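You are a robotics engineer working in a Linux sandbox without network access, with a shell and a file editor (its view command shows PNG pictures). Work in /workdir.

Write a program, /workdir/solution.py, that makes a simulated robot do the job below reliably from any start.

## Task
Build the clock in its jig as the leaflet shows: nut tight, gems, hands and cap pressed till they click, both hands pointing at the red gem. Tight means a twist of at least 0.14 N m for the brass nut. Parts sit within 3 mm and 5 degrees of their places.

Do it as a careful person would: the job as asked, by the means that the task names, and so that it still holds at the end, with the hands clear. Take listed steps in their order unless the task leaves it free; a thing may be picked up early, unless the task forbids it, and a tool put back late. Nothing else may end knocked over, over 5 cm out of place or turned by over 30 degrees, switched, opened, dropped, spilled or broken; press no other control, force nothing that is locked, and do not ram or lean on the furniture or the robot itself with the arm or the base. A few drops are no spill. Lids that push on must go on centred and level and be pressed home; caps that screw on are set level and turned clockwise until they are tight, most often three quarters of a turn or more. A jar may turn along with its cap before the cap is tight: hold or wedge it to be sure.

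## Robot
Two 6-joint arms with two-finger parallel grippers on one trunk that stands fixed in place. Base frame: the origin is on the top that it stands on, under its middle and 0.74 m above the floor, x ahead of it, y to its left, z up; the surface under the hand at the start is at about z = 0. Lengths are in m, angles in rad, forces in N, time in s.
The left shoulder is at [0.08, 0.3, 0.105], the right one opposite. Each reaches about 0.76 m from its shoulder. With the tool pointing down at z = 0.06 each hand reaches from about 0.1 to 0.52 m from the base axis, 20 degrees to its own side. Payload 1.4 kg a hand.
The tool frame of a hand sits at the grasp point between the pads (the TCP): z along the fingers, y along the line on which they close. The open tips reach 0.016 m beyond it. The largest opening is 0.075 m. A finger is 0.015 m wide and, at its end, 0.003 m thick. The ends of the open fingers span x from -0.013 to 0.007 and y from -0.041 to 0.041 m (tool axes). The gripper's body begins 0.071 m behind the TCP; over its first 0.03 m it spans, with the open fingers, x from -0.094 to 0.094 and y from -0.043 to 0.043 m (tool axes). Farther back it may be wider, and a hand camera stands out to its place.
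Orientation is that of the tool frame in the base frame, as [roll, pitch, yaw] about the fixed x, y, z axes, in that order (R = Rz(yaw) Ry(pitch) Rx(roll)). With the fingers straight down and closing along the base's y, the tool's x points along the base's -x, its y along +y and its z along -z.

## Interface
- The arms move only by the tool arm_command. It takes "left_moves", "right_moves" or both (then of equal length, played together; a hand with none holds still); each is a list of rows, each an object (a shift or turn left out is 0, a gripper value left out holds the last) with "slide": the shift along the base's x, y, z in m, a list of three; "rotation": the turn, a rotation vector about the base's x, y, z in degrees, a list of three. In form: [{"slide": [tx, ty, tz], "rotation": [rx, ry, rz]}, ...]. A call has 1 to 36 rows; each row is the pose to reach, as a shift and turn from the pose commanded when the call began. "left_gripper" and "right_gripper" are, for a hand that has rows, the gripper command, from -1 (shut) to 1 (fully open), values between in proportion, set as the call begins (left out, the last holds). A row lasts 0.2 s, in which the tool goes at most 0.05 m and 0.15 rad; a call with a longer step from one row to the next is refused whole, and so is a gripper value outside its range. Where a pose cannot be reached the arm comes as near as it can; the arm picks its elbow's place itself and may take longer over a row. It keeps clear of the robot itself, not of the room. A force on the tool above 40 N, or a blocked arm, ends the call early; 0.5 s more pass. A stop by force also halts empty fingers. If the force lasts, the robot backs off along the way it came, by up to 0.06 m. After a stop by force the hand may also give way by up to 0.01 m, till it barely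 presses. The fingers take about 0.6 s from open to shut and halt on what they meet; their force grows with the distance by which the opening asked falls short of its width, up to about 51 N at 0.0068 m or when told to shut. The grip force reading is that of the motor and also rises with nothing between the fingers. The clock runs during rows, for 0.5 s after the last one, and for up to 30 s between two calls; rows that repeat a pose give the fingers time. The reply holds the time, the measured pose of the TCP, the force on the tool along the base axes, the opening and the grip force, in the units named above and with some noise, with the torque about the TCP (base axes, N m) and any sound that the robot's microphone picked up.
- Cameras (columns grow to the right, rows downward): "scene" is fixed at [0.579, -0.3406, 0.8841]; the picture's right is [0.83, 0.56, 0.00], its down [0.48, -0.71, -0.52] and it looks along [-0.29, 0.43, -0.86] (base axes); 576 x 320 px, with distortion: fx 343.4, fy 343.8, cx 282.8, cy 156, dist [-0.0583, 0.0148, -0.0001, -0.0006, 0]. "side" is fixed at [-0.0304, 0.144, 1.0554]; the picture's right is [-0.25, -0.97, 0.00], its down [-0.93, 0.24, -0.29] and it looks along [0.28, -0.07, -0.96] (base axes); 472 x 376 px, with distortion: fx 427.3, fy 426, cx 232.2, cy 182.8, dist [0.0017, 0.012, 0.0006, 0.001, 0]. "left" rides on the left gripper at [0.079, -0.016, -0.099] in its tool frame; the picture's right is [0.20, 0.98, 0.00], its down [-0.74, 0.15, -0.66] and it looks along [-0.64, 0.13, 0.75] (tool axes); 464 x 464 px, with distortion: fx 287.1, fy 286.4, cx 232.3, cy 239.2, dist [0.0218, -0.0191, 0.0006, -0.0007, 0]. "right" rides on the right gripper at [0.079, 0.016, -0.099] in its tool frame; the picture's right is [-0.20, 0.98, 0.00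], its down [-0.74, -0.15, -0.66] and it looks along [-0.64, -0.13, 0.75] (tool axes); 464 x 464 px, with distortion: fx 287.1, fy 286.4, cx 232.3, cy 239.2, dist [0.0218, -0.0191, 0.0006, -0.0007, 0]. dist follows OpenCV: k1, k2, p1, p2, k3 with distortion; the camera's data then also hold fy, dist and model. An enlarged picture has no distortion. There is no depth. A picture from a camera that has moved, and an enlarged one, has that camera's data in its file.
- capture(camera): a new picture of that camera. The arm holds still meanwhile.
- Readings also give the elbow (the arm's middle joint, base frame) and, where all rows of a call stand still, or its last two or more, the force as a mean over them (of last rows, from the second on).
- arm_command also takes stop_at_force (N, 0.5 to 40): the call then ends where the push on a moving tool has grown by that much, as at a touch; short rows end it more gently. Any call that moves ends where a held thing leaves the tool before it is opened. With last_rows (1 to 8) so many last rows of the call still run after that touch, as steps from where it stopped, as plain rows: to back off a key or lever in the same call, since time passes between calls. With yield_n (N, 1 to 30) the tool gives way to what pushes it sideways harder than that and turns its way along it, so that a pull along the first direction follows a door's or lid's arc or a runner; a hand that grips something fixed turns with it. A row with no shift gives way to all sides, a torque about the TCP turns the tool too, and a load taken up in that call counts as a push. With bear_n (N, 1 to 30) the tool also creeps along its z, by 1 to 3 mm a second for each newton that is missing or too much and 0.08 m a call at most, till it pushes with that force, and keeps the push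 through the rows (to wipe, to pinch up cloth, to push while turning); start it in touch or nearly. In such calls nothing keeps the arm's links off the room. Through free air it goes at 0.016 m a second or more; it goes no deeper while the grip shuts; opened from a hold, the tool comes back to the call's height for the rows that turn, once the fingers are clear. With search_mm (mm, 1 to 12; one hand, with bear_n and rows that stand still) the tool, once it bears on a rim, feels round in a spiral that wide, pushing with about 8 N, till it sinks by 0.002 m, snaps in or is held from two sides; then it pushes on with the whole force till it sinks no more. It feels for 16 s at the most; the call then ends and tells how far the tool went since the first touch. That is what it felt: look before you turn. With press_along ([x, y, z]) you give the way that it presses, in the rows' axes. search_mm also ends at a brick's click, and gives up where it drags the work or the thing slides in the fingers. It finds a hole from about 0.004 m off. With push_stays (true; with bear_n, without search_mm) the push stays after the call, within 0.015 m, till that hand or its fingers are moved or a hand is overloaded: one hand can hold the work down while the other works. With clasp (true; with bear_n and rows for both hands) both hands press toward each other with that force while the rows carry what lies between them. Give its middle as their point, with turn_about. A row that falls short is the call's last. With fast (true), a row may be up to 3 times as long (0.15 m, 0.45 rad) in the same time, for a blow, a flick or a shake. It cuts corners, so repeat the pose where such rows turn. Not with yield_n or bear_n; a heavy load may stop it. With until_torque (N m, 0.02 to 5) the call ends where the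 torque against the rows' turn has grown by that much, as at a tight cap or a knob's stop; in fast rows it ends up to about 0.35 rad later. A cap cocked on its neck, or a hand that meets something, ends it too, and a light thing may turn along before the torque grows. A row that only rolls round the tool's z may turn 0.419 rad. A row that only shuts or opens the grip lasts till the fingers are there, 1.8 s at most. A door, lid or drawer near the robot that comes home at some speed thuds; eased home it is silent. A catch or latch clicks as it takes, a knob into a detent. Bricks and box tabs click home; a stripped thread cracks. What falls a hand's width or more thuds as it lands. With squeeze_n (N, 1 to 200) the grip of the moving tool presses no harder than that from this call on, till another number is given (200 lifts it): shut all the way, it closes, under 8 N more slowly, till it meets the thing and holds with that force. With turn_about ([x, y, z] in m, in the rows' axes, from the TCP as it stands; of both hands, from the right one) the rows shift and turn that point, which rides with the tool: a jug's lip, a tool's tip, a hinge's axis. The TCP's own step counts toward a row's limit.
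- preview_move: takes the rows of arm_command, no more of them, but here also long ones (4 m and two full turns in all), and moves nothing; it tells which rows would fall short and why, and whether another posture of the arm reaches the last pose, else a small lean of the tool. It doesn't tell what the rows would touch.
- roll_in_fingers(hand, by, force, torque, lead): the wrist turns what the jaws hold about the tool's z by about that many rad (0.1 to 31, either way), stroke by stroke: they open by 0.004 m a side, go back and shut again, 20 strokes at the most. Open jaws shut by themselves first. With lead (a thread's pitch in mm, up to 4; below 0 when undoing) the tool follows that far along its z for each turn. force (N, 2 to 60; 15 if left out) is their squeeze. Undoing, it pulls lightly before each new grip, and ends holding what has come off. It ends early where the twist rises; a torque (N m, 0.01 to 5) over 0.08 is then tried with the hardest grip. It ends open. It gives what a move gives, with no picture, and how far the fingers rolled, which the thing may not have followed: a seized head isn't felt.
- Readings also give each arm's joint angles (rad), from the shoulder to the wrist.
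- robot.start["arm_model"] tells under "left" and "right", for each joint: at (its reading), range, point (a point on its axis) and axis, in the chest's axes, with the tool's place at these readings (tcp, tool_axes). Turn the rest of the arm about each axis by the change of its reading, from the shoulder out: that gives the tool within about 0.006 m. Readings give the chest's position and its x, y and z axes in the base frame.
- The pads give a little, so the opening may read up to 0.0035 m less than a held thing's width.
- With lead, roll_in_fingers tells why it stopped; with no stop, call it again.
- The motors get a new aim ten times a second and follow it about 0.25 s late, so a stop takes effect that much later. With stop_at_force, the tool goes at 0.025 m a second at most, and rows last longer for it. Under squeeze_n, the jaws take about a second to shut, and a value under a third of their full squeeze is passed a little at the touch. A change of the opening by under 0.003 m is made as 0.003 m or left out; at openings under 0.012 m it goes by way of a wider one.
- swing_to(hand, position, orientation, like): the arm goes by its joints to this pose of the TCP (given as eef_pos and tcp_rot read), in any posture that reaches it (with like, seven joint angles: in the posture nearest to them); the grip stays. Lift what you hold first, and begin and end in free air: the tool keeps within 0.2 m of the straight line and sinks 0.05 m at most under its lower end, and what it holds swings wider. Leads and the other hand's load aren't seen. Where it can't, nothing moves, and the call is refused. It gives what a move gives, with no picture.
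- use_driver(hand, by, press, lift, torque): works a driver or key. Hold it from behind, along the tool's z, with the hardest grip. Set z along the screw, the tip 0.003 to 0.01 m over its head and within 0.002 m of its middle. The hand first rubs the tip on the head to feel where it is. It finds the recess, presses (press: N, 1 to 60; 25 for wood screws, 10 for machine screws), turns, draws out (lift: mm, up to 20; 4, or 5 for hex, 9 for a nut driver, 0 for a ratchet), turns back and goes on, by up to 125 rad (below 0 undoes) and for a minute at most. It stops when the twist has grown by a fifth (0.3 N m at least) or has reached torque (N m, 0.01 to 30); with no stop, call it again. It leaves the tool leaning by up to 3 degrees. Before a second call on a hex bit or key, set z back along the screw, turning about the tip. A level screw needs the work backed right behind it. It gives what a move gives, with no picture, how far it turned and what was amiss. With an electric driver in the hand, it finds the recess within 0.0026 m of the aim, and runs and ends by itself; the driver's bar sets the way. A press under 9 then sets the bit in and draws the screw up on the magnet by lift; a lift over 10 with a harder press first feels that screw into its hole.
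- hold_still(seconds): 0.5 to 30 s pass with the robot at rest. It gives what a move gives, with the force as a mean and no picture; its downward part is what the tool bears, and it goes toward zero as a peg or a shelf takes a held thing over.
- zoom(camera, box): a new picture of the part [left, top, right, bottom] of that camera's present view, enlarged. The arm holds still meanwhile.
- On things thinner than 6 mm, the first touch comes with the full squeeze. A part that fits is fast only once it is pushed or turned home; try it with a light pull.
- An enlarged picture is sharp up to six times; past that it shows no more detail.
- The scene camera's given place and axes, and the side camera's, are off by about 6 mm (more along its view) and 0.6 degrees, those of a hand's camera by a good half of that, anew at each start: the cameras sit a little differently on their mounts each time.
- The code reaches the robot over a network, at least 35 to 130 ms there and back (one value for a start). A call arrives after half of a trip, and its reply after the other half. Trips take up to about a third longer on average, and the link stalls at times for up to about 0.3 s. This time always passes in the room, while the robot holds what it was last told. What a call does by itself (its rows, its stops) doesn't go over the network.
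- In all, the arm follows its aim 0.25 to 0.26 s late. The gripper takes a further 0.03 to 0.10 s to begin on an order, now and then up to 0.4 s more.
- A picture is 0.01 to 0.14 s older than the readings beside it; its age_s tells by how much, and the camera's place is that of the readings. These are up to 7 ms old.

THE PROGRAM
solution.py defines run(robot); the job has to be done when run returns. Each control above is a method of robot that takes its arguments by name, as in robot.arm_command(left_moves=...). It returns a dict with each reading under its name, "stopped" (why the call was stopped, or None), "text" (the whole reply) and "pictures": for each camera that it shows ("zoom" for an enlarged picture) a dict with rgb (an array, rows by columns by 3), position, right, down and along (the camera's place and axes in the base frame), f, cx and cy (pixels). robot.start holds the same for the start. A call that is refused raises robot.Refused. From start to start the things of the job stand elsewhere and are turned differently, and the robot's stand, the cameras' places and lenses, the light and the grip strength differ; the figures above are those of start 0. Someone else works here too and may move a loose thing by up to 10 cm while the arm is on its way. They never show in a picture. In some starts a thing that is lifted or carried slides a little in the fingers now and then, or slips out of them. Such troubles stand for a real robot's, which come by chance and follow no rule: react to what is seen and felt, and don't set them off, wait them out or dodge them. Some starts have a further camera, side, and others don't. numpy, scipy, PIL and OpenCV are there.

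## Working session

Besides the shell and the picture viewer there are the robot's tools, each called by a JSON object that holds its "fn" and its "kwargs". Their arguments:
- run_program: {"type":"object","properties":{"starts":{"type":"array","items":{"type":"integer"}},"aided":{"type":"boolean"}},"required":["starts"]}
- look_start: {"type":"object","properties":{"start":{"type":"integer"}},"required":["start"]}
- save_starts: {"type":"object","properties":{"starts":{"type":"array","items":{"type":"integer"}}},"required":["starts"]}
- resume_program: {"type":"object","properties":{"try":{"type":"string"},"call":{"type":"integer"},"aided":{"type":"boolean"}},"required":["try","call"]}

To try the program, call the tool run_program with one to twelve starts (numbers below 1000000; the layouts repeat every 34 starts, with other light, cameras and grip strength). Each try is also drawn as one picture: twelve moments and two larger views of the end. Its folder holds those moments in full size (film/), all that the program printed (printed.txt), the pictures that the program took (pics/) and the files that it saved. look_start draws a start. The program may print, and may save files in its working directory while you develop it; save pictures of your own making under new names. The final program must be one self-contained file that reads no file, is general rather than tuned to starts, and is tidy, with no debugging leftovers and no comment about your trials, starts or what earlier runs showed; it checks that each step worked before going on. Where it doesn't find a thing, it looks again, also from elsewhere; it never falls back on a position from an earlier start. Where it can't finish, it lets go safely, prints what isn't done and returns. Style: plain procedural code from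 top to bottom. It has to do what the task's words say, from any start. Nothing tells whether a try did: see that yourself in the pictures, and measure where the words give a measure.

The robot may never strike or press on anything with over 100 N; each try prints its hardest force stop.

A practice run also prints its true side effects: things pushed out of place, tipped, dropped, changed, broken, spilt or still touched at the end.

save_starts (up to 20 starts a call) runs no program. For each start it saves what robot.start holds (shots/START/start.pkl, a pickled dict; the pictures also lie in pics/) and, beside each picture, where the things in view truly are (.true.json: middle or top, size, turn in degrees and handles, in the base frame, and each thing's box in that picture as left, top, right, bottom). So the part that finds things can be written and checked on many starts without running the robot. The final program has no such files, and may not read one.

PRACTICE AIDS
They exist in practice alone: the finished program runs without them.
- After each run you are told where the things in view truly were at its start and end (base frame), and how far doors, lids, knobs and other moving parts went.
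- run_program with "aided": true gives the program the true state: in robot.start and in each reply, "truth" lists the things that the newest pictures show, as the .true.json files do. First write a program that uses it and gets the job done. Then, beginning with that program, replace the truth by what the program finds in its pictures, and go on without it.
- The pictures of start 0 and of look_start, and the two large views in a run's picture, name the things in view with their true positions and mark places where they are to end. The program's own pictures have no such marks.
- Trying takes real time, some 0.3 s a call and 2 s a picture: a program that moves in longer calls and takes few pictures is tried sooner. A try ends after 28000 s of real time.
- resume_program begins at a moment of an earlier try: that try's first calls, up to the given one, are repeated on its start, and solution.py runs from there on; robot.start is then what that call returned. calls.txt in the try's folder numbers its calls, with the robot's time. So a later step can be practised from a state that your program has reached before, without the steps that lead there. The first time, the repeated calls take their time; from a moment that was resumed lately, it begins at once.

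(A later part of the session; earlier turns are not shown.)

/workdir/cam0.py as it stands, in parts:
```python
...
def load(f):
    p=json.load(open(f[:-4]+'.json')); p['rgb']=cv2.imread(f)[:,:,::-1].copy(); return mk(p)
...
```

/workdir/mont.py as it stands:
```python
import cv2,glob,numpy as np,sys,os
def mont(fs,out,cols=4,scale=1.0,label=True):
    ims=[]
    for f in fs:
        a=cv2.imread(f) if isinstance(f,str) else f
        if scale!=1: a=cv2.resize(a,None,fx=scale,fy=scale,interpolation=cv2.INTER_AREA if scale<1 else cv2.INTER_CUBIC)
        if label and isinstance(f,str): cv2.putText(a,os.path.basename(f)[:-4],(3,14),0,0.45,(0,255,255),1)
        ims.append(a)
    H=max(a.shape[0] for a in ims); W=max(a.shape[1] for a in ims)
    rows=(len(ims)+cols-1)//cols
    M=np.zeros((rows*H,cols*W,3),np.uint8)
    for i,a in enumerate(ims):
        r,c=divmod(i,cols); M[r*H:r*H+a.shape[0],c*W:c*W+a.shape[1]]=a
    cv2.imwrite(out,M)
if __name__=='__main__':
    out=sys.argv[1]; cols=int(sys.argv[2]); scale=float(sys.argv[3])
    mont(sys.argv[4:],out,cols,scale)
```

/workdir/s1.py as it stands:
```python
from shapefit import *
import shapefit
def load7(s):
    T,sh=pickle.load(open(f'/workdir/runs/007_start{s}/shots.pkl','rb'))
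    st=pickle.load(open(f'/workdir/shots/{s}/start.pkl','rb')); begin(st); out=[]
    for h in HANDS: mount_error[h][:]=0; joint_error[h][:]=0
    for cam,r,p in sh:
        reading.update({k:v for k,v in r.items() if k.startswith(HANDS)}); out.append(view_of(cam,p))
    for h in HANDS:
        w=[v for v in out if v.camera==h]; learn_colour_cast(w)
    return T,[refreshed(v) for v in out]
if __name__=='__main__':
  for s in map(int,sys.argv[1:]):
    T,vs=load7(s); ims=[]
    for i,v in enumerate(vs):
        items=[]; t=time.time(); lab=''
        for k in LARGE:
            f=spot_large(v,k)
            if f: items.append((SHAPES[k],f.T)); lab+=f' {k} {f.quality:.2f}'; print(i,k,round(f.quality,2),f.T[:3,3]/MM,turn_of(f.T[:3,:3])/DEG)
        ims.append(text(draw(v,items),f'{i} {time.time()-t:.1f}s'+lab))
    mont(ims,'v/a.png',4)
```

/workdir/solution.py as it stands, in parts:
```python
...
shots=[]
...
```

```bash
cd /workdir && cat exp.py vis.py s2.py
```

```text
def jmove(hand,q):
    q0=joints_for(hand,tool(hand))[0]; n=int(np.ceil(np.abs(q-q0).max()/0.1))
    return follow(hand,[forward(hand,q0+(q-q0)*(i+1)/n) for i in range(n)],rest=2)
def go(hand,p,hd,ln):
    T=pose(hand_turn(hd*DEG,ln*DEG),p); q,room=joints_for(hand,T); log(hand,p,hd,ln,room); jmove(hand,q)
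shots=[]
def snap(tag,hand,box=None,cam=None):
    cam=cam or hand
    p=robot.capture(camera=cam)['pictures'][cam] if box is None else robot.zoom(camera=cam,box=box)['pictures']['zoom']
    shots.append((tag,cam,dict(reading),p)); return p
def run(r):
    global robot
    robot=r; reading.update(r.start)
    tr={t['name']:t for t in r.start['truth']}
    for hand in HANDS:
        T=tool(hand); follow(hand,[shifted(T,[-0.03,0,0.15-T[2,3]])])
    go('left',(0.2,0.42,0.15),45,0); go('right',(0.2,-0.42,0.15),-45,0)
    # fingers against each other's camera
    go('left',(0.25,0.12,0.15),-10,0); go('right',(0.22,-0.2,0.14),40,0)
    for gap in (0.075,0.04,0.016,0.0):
        for hand in HANDS:
            command(hand,[np.zeros(6)]*4,gap=gap); snap('finger',hand)
            if gap<0.05: snap('fingerz',hand,[150,130,310,290])
    for hand in HANDS: command(hand,[np.zeros(6)]*4,gap=0.075)
    go('right',(0.2,-0.42,0.15),-45,0)
    jig=np.array([0.336,0.13,0]); m=np.array(tr['clock movement']['centre'])*[1,1,0]
    for hd,ln,back,z in ((-30,0,0.0,0.13),(30,10,0.02,0.12),(-90,10,0.02,0.12),(-30,35,0.06,0.10)):
        go('left',jig-back*np.array([np.cos(hd*DEG),np.sin(hd*DEG),0])+z*UP,hd,ln); snap('base','left')
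    for hd,ln,back,z in ((-60,0,0.0,0.10),(-40,30,0.02,0.085)):
        go('left',m-back*np.array([np.cos(hd*DEG),np.sin(hd*DEG),0])+z*UP,hd,ln); snap('mov','left'); snap('movz','left',[120,20,340,240])
    go('left',(0.2,0.42,0.15),45,0)
    for p,hd,ln in (((0.29,-0.1,0.14),40,0),((0.42,-0.1,0.12),25,10),((0.45,-0.13,0.07),25,20),((0.45,-0.06,0.07),40,20),((0.40,-0.07,0.06),30,25)):
        go('right',p,hd,ln); snap('board','right'); snap('boardz','right',[120,20,340,240])
    pickle.dump((r.start['truth'],shots),open('shots.pkl','wb'))
# offline helpers: from vis import *
import glob,pickle,sys,time
exec(''.join(open(f).read() for f in sorted(glob.glob('/workdir/src/*.py'))))
from mont import mont
np.set_printoptions(precision=2,suppress=True,linewidth=170)
def begin(start):
    reading.update({k:v for k,v in start.items() if k.startswith(HANDS)})
    for h in HANDS: mount_given[h]=inverse(read_pose(h))@camera_pose(start['pictures'][h])
def draw(view,items,scale=1,crop=None,flip=True):
    im=cv2.resize(view.raw[:,:,::-1].astype(np.uint8),None,fx=scale,fy=scale,interpolation=cv2.INTER_CUBIC); allp=[]
    for shape,T in items:
        P,N,C=outline_of(view,shape,T,600); P=P[in_sight(view,P)]
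        uv=(project(view,P)+.5)*scale-.5; allp.append(uv)
        for u in uv: cv2.circle(im,tuple(np.round(u*16).astype(int)),8,(0,255,0),-1,cv2.LINE_AA,4)
    if crop and allp and len(np.concatenate(allp)):
        a=np.concatenate(allp); c=(a.min(0)+a.max(0))/2; r=int(np.ptp(a,axis=0).max()/2*1.25+8)
        im=cv2.resize(cv2.getRectSubPix(im,(2*r,2*r),tuple(map(float,c))),(crop,crop),interpolation=cv2.INTER_AREA)
    return im[::-1,::-1].copy() if flip else im
def text(im,s):
    cv2.putText(im,str(s),(3,13),0,.45,(0,0,0),3); cv2.putText(im,str(s),(3,13),0,.45,(0,255,255),1); return im
from s1 import *
import vis
def ortho(v,c,hx,hy,res,z=0):
    X,Y=np.meshgrid(c[0]+np.arange(hx,-hx,-res),c[1]+np.arange(hy,-hy,-res),indexing='ij'); P=np.stack([X,Y,0*X+z],-1)
    ok=in_sight(v,P.reshape(-1,3)).reshape(X.shape)&((P-v.eye)@v.T[:3,2]>.05)
    return (np.clip(sample(v,project(v,P))*140,0,255)*ok[...,None])[:,:,::-1].astype(np.uint8)
if __name__=='__main__':
  ims=[]
  for s in map(int,sys.argv[1:]):
    T,vs=load7(s); things.clear(); fixes.clear(); t=time.time()
    for h,i in (('left',4),('right',11)): print(find_fingers([refreshed(vs[i])]),mount_error[h][3:]/MM)
    use=[refreshed(vs[i]) for i in (1,2,3,4,9,10,11)]
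    take_bearings(use); r=calibrate()
    print(s,round(time.time()-t),[(f.hand[0],f.thing.kind,round(float(np.linalg.norm(e)),1)) for f,e in zip(fixes,r)])
    for h in HANDS: print(joint_error[h]/DEG,mount_error[h][:3]/DEG)
    for th in things: print(th.kind,th.T[:3,3]/MM,round(yaw_of(th.T)/DEG,1))
    print([(x['centre'],x['yaw']+90) for x in T if x['name']=='clock dial'])
    for v in use:
        f=spot_large(v,'board',LEVEL)
        if f: print('board',round(f.quality,2),f.T[:3,3]/MM,round(yaw_of(f.T)/DEG,1))
    b=the('base').T[:3,3]
    for i,c in ((9,b+[.05,-.45,0]),(3,b+[.15,0,0])):
        im=ortho(refreshed(vs[i]),c,.2,.23,.001)
        for k in range(0,460,50): cv2.line(im,(k+30,0),(k+30,400),(0,255,0),1); cv2.line(im,(0,k),(460,k),(0,255,0),1)
        ims.append(im)
  mont(ims,'v/a.png',4)
```

View /workdir/start0/pics/000_side.png

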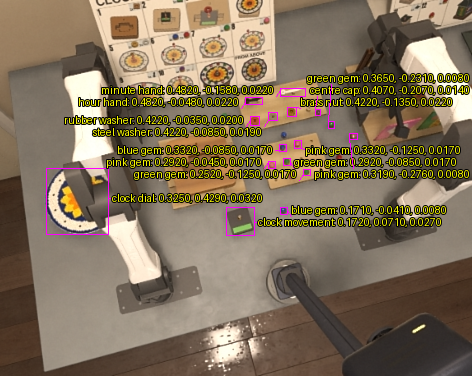

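```bash
cd /workdir && cat tab.py s1.py shapefit.py | head -80; ls runs runs/008_start0 shots/0; cat runs/008_start0/calls.txt | head -20; python3 - <<'E'
import json,glob
for f in glob.glob('/workdir/shots/0/*.true.json')[:1]:
    d=json.load(open(f)); print(json.dumps(d)[:1500])
E
```

```text
import json,glob,sys
for s in range(34):
    T={}
    for f in glob.glob(f'shots/{s}/pics/*.true.json'):
        for t in json.load(open(f))['things']:
            T[(t['name'],tuple(t['centre']))]=t
    L=sorted(T.values(),key=lambda t:t['name'])
    out=[]
    for t in L:
        n=''.join(w[0] for w in t['name'].split())
        if 'gem' in t['name']:
            n=t['name'][0].upper()
            out.append(f"{n}({t['centre'][0]*1000:.0f},{t['centre'][1]*1000:.0f}{'' if t['tilt']==0 else ',t%d'%t['tilt']})")
        else:
            out.append(f"{n}({t['centre'][0]*1000:.0f},{t['centre'][1]*1000:.0f},{t['centre'][2]*1000:.0f},{t['yaw']:.0f}{'' if t['tilt']==0 else ',t%d'%t['tilt']})")
    print(s,' '.join(sorted(out,key=lambda o:o[0].isupper())))
from shapefit import *
import shapefit
def load7(s):
    T,sh=pickle.load(open(f'/workdir/runs/007_start{s}/shots.pkl','rb'))
    st=pickle.load(open(f'/workdir/shots/{s}/start.pkl','rb')); begin(st); out=[]
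    for h in HANDS: mount_error[h][:]=0; joint_error[h][:]=0
    for cam,r,p in sh:
        reading.update({k:v for k,v in r.items() if k.startswith(HANDS)}); out.append(view_of(cam,p))
    for h in HANDS:
        w=[v for v in out if v.camera==h]; learn_colour_cast(w)
    return T,[refreshed(v) for v in out]
if __name__=='__main__':
  for s in map(int,sys.argv[1:]):
    T,vs=load7(s); ims=[]
    for i,v in enumerate(vs):
        items=[]; t=time.time(); lab=''
        for k in LARGE:
            f=spot_large(v,k)
            if f: items.append((SHAPES[k],f.T)); lab+=f' {k} {f.quality:.2f}'; print(i,k,round(f.quality,2),f.T[:3,3]/MM,turn_of(f.T[:3,:3])/DEG)
        ims.append(text(draw(v,items),f'{i} {time.time()-t:.1f}s'+lab))
    mont(ims,'v/a.png',4)
from vis import *
import vis
from scipy.spatial import cKDTree
def shapefit(make,p,groups,iters=(3,2,1.5,1,.7,.5,.4,.4),prior=2.0,verbose=True,keep=lambda P,T:True):
    """make(p,view)->shape ; groups: list of Record(views,T,slack,T0); p dict of floats (mm)."""
    names=[k for k in p if not k.startswith('_')]; p0=dict(p); p=dict(p)
    for reach in iters:
        n=len(names); N=n+6*len(groups); H=np.zeros((N,N)); g=np.zeros(N); q=[]
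        for gi,G in enumerate(groups):
            for v in G.views:
                shape=make(p,v); T=G.T
                P,Nn,C=outline_of(v,shape,T,400); k=in_sight(v,P)&keep(P,T); P,Nn,C=P[k],Nn[k],C[k]
                if len(P)<8: continue
                W=P; uv=project(v,W); size=pixel_size(v,T[:3,3]); span=max(reach*MM/size,1.5)
                miss,clear=seek_edges(v,uv,Nn,C,span)
                slope=np.stack([np.sum((project(v,W+1e-5*e)-uv)*Nn,1) for e in np.eye(3)],1)/1e-5
                J=np.zeros((len(P),N)); J[:,n+6*gi:n+6*gi+6]=np.c_[np.cross(W-T[:3,3],slope),slope]
                for i,k in enumerate(names):
                    P2,N2,C2=outline_of(v,make({**p,k:p[k]+.1},v),T,1500); u2=project(v,P2)
                    d,j=cKDTree(np.c_[u2,N2*3]).query(np.c_[uv,Nn*3])
                    e=np.sum((u2[j]-uv)*N2[j],1)/.1; J[:,i]=np.where((d<3)&(abs(e)*size/MM<4),e,0)
                w=clear/(1+(miss/(.35*span))**2); q.append(w.mean()); w=w/max(.7,.12*MM/size)**2
                H+=J.T@(J*w[:,None]); g+=J.T@(w*miss)
            s=slice(n+6*gi,n+6*gi+6); L=np.diag(1/np.array(G.slack)**2); H[s,s]+=L; g[s]+=L@difference(G.T0,G.T)
        H[:n,:n]+=np.eye(n)/prior**2; g[:n]+=np.array([p0[k]-p[k] for k in names])/prior**2
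        x=np.linalg.solve(H,g)
        for i,k in enumerate(names): p[k]+=x[i]
        for gi,G in enumerate(groups): G.T=nudged(G.T,x[n+6*gi:n+6*gi+6])
    sd=np.sqrt(np.diag(np.linalg.inv(H)))
    if verbose: print('q',np.array(q),'\n',{k:round(float(p[k]),2) for i,k in enumerate(names)})
    return p
def group(views,T,slack): return Record(views=views,T=T,T0=T,slack=slack)
def load8(run):
    T,sh=pickle.load(open(f'/workdir/runs/{run}/shots.pkl','rb'))
    st=pickle.load(open('/workdir/shots/0/start.pkl','rb')); begin(st); out=[]
    for s in sh:
        cam,r,p=s[-3:]; reading.update({k:v for k,v in r.items() if k.startswith(HANDS)})
        v=view_of(cam,p); v.tag=s[0]; out.append(v)
    for h in HANDS:
        mount_error[h][:]=0; joint_error[h][:]=0
        w=[v for v in out if v.camera==h]; px=np.concatenate([v.raw[:150:3,::3].reshape(-1,3) for v in w]); sat=np.ptp(px,axis=1)/(px.max(1)+1)
        table_colour[h]=np.median(px[(sat<.25)&(px.max(1)>80)],0); ok=find_fingers([refreshed(w[0])]); print(h,ok,mount_error[h][3:]/MM,table_colour[h])
    for v in out: refreshed(v)
runs:
003_start0
004_start0
005_start25
006_start0
006_start2
006_start34
007_start0
007_start19
007_start27
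007_start6
008_start0
008_start68

runs/008_start0:
calls.txt
film
film.png
log.txt
pics
printed.txt
shots.pkl
solution.py

shots/0:
pics
start.pkl
1 1.2 s arm_command
2 2.1 s arm_command
3 4.7 s arm_command
4 7.3 s arm_command
5 11.3 s arm_command
6 15.0 s arm_command
7 16.4 s arm_command
8 16.5 s capture
9 17.8 s arm_command
10 17.9 s capture
11 19.5 s arm_command
12 19.5 s capture
13 19.6 s zoom
14 21.2 s arm_command
15 21.2 s capture
16 21.3 s zoom
17 22.9 s arm_command
18 22.9 s capture
19 23.0 s zoom
20 24.6 s arm_command
```

```bash
cd /workdir && python3 tab.py | cut -c1-330
```

```text
0 bn(422,-135,22,-90) cc(407,-207,14,-137) cd(325,429,32,-76) cm(172,71,27,-88) hh(482,-48,22,180) mh(482,-158,22,-180) rw(422,-35,20,-90) sw(422,-85,19,-90) B(171,-41,t31) B(332,-85) G(292,-85) G(365,-231,t31) G(252,-125) P(332,-125) P(319,-276,t31) P(292,-45)
1 bn(428,-121,22,-88) cc(381,-209,6,-121) cd(296,395,32,-88) cm(167,146,27,-105) hh(485,-31,22,-178) mh(488,-141,22,-178) rw(424,-21,20,-88) sw(426,-71,19,-88) B(107,-36,t31) B(332,-85) G(292,-85) G(105,-135,t31) G(69,-82) P(292,-165) P(201,-200,t31) P(250,4)
2 bn(422,-35,22,-90) cc(463,-159,6,12) cd(370,524,32,-97) cm(193,373,27,105) hh(482,52,22,180) mh(482,-58,22,-180) rw(422,65,20,-90) sw(422,15,19,-90) B(35,125,t31) B(446,126) G(292,15) G(393,-185,t31) G(165,34) P(375,-12,t31) P(108,-22) P(292,55)
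3 bn(425,-64,22,-92) cc(404,-176,6,-19,t125) cd(383,532,32,-97) cm(485,277,27,20) hh(489,21,22,178) mh(484,-89,22,178) rw(429,36,20,-92) sw(427,-14,19,-92) B(137,131,t31) B(469,99) G(292,15) G(272,-152) G(240,-94) P(365,-60,t90) P(120,-10) P(204,203)
4 bn(422,-35,22,-90) cc(409,-172,6,13) cd(422,475,32,-90) cm(233,482,27,-136) hh(482,52,22,180) mh(482,-58,22,-180) rw(422,65,20,-90) sw(422,15,19,-90) B(211,143,t31) B(469,165) G(292,15) G(140,6,t31) G(252,-25) P(332,-25) P(116,-100,t31) P(292,55)
5 bn(426,48,22,-89) cd(420,546,32,-88) cm(182,458,27,-144) hh(484,137,22,-179) mh(487,27,22,-179) rw(424,148,20,-89) sw(425,98,19,-89) B(252,155) B(373,190) B(360,-47) G(292,115) G(332,-10,t31) G(81,102) P(275,-32,t31) P(199,67,t31) P(223,235)
6 bn(422,65,22,-90) cc(375,-14,6,21) cd(365,631,32,-100) cm(153,512,27,107) hh(482,152,22,180) mh(482,42,22,-180) rw(422,165,20,-90) sw(422,115,19,-90) B(204,145,t31) B(337,119) G(297,121) G(287,-28,t31) G(164,197) P(335,79) P(204,-10,t31) P(300,161)
7 bn(422,-35,22,-90) cc(427,-158,6,104) cd(383,499,32,-72) cm(173,398,27,-7) hh(482,52,22,180) mh(482,-58,22,-180) rw(422,65,20,-90) sw(422,15,19,-90) B(61,102,t31) B(332,15) G(292,15) G(170,-109,t31) G(252,-25) P(332,-25) P(239,-132,t31) P(292,55)
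8 bn(398,71,22,-94) cc(352,-77,6,125) cd(422,575,32,-90) cm(160,477,27,-88) hh(465,154,22,176) mh(456,44,22,176) rw(406,171,20,-94) sw(402,121,19,-94) B(158,223,t31) B(332,115) G(179,137,t31) G(114,88,t31) G(199,-4) P(332,75) P(252,35) P(197,291)
9 bn(423,-192,22,-81) cc(398,-279,6,83,t125) cd(302,401,32,-67) cm(144,133,27,125) hh(469,-97,22,-171) mh(485,-206,22,-171) rw(407,-94,20,-81) sw(415,-143,19,-81) B(133,6,t31) B(332,-85) G(191,-89,t31) G(152,-89) G(171,-164) P(332,-125) P(215,-216) P(207,-1)
10 bn(422,65,22,-90) cc(438,-54,6,88) cd(387,599,32,-101) cm(166,488,27,120) hh(482,152,22,180) mh(482,42,22,-180) rw(422,165,20,-90) sw(422,115,19,-90) B(252,155) B(332,115) G(204,158,t31) G(367,-18,t31) G(96,40) P(372,87,t31) P(206,-2) P(189,298)
11 bn(422,-135,22,-90) cc(385,-194,6,95) cd(380,414,32,-68) cm(480,160,27,157) hh(482,-48,22,180) mh(482,-158,22,-180) rw(422,-35,20,-90) sw(422,-85,19,-90) B(185,165,t31) B(338,-84) G(298,-86) G(302,-165) G(159,-103,t31) P(340,-124) P(262,-167) P(131,-52,t31)
12 bn(425,-136,22,-89) cc(457,-197,14,-23) cd(402,365,32,-108) cm(128,66,27,148) hh(484,-47,22,-179) mh(485,-157,22,-179) rw(424,-36,20,-89) sw(424,-86,19,-89) B(199,29,t31) B(332,-85) G(292,-85) G(123,-140,t31) G(252,-125) P(371,4,t31) P(341,-262) P(301,1)
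13 bn(422,-135,22,-90) cc(385,-203,6,-34) cd(407,360,32,-83) cm(129,157,27,42) hh(482,-48,22,180) mh(482,-158,22,-180) rw(422,-35,20,-90) sw(422,-85,19,-90) B(107,52,t31) B(332,-85) G(208,57,t31) G(92,-32,t31) G(252,-125) P(332,-125) P(176,-132) P(167,24)
14 bn(414,-151,22,-88) cc(382,-187,6,75) cd(384,398,32,-121) cm(135,194,27,-179) hh(471,-62,22,-178) mh(475,-171,22,-178) rw(410,-51,20,-88) sw(412,-101,19,-88) B(98,53,t31) B(380,-66,t180) G(292,-85) G(202,-137,t31) G(110,-17) P(332,-125) P(212,-187,t134) P(199,7)
15 bn(430,36,22,-86) cc(379,27,6,-99) cd(417,601,32,-101) cm(234,500,27,-128) hh(485,127,22,-176) mh(492,18,22,-176) rw(424,136,20,-86) sw(427,86,19,-86) B(163,241,t31) B(332,115) G(292,115) G(283,-68,t31) G(164,28) P(332,75) P(203,-64,t31) P(143,289)
16 bn(422,-85,22,-90) cc(385,-213,6,-88) cd(340,478,32,-116) cm(178,168,27,27) hh(482,2,22,180) mh(482,-108,22,-180) rw(422,15,20,-90) sw(422,-35,19,-90) B(227,73,t118) B(332,-35) G(292,-35) G(186,-149,t31) G(87,-4) P(332,-75) P(243,-200,t31) P(239,57,t90)
17 bn(422,65,22,-90) cc(370,15,6,105) cd(344,590,32,-118) cm(196,402,27,128) hh(482,152,22,180) mh(482,42,22,-180) rw(422,165,20,-90) sw(422,115,19,-90) B(206,240,t116) B(332,115) G(292,115) G(186,5,t31) G(111,91) P(332,75) P(121,183,t31) P(178,121)
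18 bn(396,-115,22,-88) cc(398,-165,24,-88) cd(343,417,32,-57) cm(146,101,27,38) hh(452,-25,22,-178) mh(457,-135,22,-178) rw(391,-15,20,-88) sw(393,-65,19,-88) B(196,-12,t31) B(332,-85) G(110,-2,t31) G(126,-122,t31) G(140,-55) P(332,-125) P(161,-162) P(315,-9)
19 bn(422,-235,22,-90) cc(414,-351,6,-165) cd(399,236,32,-94) cm(146,217,27,163) hh(482,-148,22,180) mh(482,-258,22,-180) rw(422,-135,20,-90) sw(422,-185,19,-90) B(174,-51,t31) B(332,-185) G(380,-163,t31) G(292,-265) G(252,-225) P(362,-268,t31) P(172,-125) P(306,-98)
20 bn(430,-136,22,-91) cc(417,-263,6,-9) cd(419,325,32,-86) cm(237,345,27,-39) hh(492,-50,22,179) mh(490,-160,22,179) rw(432,-36,20,-91) sw(431,-86,19,-91) B(162,-35) B(244,-70) G(204,-73) G(210,-153) G(167,-115) P(247,-110) P(170,-155) P(343,-37,t31)
21 bn(422,-35,22,-90) cc(362,-105,6,-61) cd(387,493,32,-77) cm(220,398,27,99) hh(482,52,22,180) mh(482,-58,22,-180) rw(422,65,20,-90) sw(422,15,19,-90) B(149,94,t31) B(332,15) G(292,15) G(292,-65) G(184,80,t31) P(332,-25) P(190,-127,t31) P(292,55)
22 bn(428,-70,22,-91) cc(449,-135,14,-76) cd(402,462,32,-102) cm(127,166,27,132) hh(489,16,22,179) mh(487,-94,22,179) rw(430,30,20,-91) sw(429,-20,19,-91) B(170,98,t31) B(329,-30) G(289,-31) G(168,-161,t31) G(119,15) P(378,-75,t31) P(272,-195) P(191,-22)
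23 bn(431,-29,22,-88) cc(439,-117,14,69) cd(417,528,32,-100) cm(140,490,27,-80) hh(489,60,22,-178) mh(492,-50,22,-178) rw(428,71,20,-88) sw(430,21,19,-88) B(73,59,t31) B(380,34,t31) G(292,15) G(197,-145,t31) G(136,-63) P(332,-25) P(252,-65) P(187,87)
24 bn(428,-149,22,-93) cc(364,-239,6,149) cd(410,390,32,-103) cm(196,182,27,61) hh(492,-64,22,177) mh(487,-174,22,177) rw(433,-49,20,-93) sw(430,-99,19,-93) B(96,-8,t31) B(342,-94) G(203,-110,t31) G(81,-143,t31) G(115,-61) P(339,-134) P(295,-169) P(145,66)
25 bn(417,-49,22,-87) cc(395,-174,6,134) cd(385,483,32,-85) cm(215,437,27,-13) hh(472,41,22,-177) mh(478,-69,22,-177) rw(412,51,20,-87) sw(414,1,19,-87) B(252,55) B(332,15) G(292,15) G(384,-72,t119) G(273,-128,t90) P(230,-141,t31) P(243,-124,t90) P(51,133)
26 bn(420,-26,22,-85) cc(453,-120,14,-73) cd(390,510,32,-118) cm(497,299,27,85) hh(472,66,22,-175) mh(482,-44,22,-175) rw(412,73,20,-85) sw(416,23,19,-85) B(200,165,t31) B(332,15) G(165,116,t31) G(198,-125) G(252,-25) P(251,-138,t31) P(195,66) P(260,92)
27 bn(463,-183,22,-66) cc(366,-190,6,61) cd(352,416,32,-91) cm(182,203,27,83) hh(483,-78,22,-156) mh(527,-179,22,-156) rw(423,-91,20,-66) sw(443,-137,19,-66) B(157,-21,t31) B(332,-85) G(292,-85) G(359,-231,t31) G(209,-164) P(332,-125) P(121,-150,t31) P(233,9,t90)
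28 bn(422,-85,22,-90) cc(408,-213,6,-7) cd(386,418,32,-58) cm(168,130,27,62) hh(482,2,22,180) mh(482,-108,22,-180) rw(422,15,20,-90) sw(422,-35,19,-90) B(256,60,t31) B(325,-34) G(285,-34) G(183,-59,t31) G(135,-89) P(326,-74) P(201,-69,t180) P(302,67)
29 bn(417,-93,22,-87) cc(439,-145,14,5) cd(428,482,32,-92) cm(186,480,27,-32) hh(471,-2,22,-177) mh(478,-112,22,-177) rw(411,7,20,-87) sw(414,-43,19,-87) B(67,166,t31) B(338,36) G(298,36) G(224,-99,t31) G(170,40) P(338,-4) P(159,-53,t31) P(298,76)
30 bn(427,-39,22,-88) cc(398,-146,6,174) cd(431,457,32,-89) cm(198,387,27,8) hh(484,50,22,-178) mh(488,-60,22,-178) rw(424,61,20,-88) sw(425,11,19,-88) B(240,98,t31) B(332,15) G(292,15) G(175,-21,t31) G(368,-92) P(332,-25) P(116,-1,t31) P(109,200)
31 bn(420,-104,22,-92) cc(440,-142,14,-13) cd(365,394,32,-102) cm(195,360,27,67) hh(483,-19,22,178) mh(480,-129,22,178) rw(423,-4,20,-92) sw(422,-54,19,-92) B(170,57,t31) B(332,-35) G(292,-35) G(265,-196,t31) G(252,-75) P(332,-75) P(93,26,t31) P(309,72,t90)
32 bn(423,89,22,-92) cd(394,610,32,-75) cm(174,529,27,62) hh(485,175,22,178) mh(482,65,22,178) rw(426,189,20,-92) sw(424,139,19,-92) B(210,224,t31) B(352,94) B(342,15) G(119,110,t31) G(163,66,t31) G(191,24) G(250,199) P(347,54) P(202,265)
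33 bn(438,-23,22,-91) cc(437,-73,24,-91) cd(351,505,32,-106) cm(492,307,27,121) hh(499,64,22,179) mh(497,-46,22,179) rw(439,77,20,-91) sw(438,27,19,-91) B(180,44,t31) B(332,15) G(117,133,t31) G(222,-137,t31) G(182,-28) P(332,-25) P(141,0) P(235,105)
```

```bash
cd /workdir; df -h . | tail -1; ls runs/008_start0/pics | head -12; cat runs/008_start0/pics/$(ls runs/008_start0/pics | grep zoom.json | head -1) | head -c 900; echo; du -sh runs/008_start0; sed -n '/^def run/,$p' runs/007_start0/solution.py; python3 - <<'E'
import pickle,cv2,numpy as np,glob
T,sh=pickle.load(open('/workdir/runs/008_start0/shots.pkl','rb'))
f=sorted(glob.glob('/workdir/runs/008_start0/pics/*left.png'))
print(f[:3]); p=sh[0][3]; print({k:(v if k!='rgb' else v.shape) for k,v in p.items()})
for g in f[:2]: print(np.abs(cv2.imread(g)[:,:,::-1].astype(int)-p['rgb']).max())
print(list(sh[0][2].keys()))
E
```

```text
/dev/vda        252G  1.9G   80G   3% /
000_left.json
000_left.png
000_right.json
000_right.png
000_scene.json
000_scene.png
000_side.json
000_side.png
010_left.json
010_left.png
012_right.json
012_right.png
{"position": [0.17, 0.1207, 0.2497], "right": [-0.03, 0.9995, -0.0113], "down": [0.755, 0.0302, 0.6551], "along": [0.6551, 0.0112, -0.7554], "f": 832.2, "cx": 238.3, "cy": 316.5, "age_s": 0.022}
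36M	runs/008_start0
def run(r):
    global robot
    robot=r; reading.update(r.start)
    shots=[]
    for hand,bs in (('left',(85,50,10,-30,-70)),('right',(-10,30,70))):
        T=tool(hand); follow(hand,[shifted(T,[-0.03,0,0.15-T[2,3]])])
        for b in bs:
            o=np.array([np.cos(b*DEG),np.sin(b*DEG),0])
            T=pose(hand_turn(b*DEG,3*DEG),ARM_BASE[hand]+0.21*o+0.175*UP)
            q,room=joints_for(hand,T); jmove(hand,q)
            log(hand,b,room,difference(tool(hand),T))
            shots.append((hand,dict(reading),robot.capture(camera=hand)['pictures'][hand]))
        if hand=='left':
            for p,hd,ln in (((0.3,0.2,0.14),-20,0),((0.33,0.2,0.13),60,0),((0.3,0.3,0.14),-80,0),((0.25,0.45,0.14),30,0)):
                jmove(hand,joints_for(hand,pose(hand_turn(hd*DEG,ln*DEG),p))[0])
                shots.append((hand,dict(reading),robot.capture(camera=hand)['pictures'][hand]))
    pickle.dump((r.start['truth'],shots),open('shots.pkl','wb'))
    hand='right'; rng=np.random.default_rng(0)
    for k in range(5):
        T=pose(hand_turn(50*DEG,(10+5*k)*DEG),[0.25+0.02*k,-0.05,0.12]+rng.uniform(-.02,.02,3))
        follow(hand,[T])
        for i in range(6):
            d=difference(T,tool(hand)); log(k,i,np.round(d[:3]/DEG,2),np.round(d[3:]/MM,1))
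            command(hand,[d,d] if k%2 else [np.r_[0,0,0,d[3:]]]*2)
        for i in range(2):
            call('hold_still',seconds=1); d=difference(T,tool(hand)); log('  still',np.round(d[:3]/DEG,2),np.round(d[3:]/MM,1))
['/workdir/runs/008_start0/pics/000_left.png', '/workdir/runs/008_start0/pics/010_left.png', '/workdir/runs/008_start0/pics/014_left.png']
{'position': array([0.1707, 0.1205, 0.2503]), 'right': array([-0.0308,  0.9994, -0.013 ]), 'down': array([0.7541, 0.0317, 0.656 ]), 'along': array([ 0.656 ,  0.0104, -0.7547]), 'f': 287.1, 'cx': 232.3, 'cy': 239.2, 'fy': 286.4, 'dist': array([ 0.0218, -0.0191,  0.0006, -0.0007,  0.    ]), 'model': 'radial', 'age_s': 0.045, 'rgb': (464, 464, 3)}
229
0
['stopped', 'text', 'clock', 'left_eef_pos', 'left_tcp_rot', 'left_contact_force', 'left_wrist_torque', 'left_finger_gap', 'left_grasp_force', 'left_joint angles', 'left_elbow', 'right_eef_pos', 'right_tcp_rot', 'right_contact_force', 'right_wrist_torque', 'right_finger_gap', 'right_grasp_force', 'right_joint angles', 'right_elbow', 'chest position', 'chest axes', 'truth', 'pictures', 'arm_model', "left joints allow a turn about the tool's z of", "right joints allow a turn about the tool's z of", 'left_mean force', 'right_mean force']
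```

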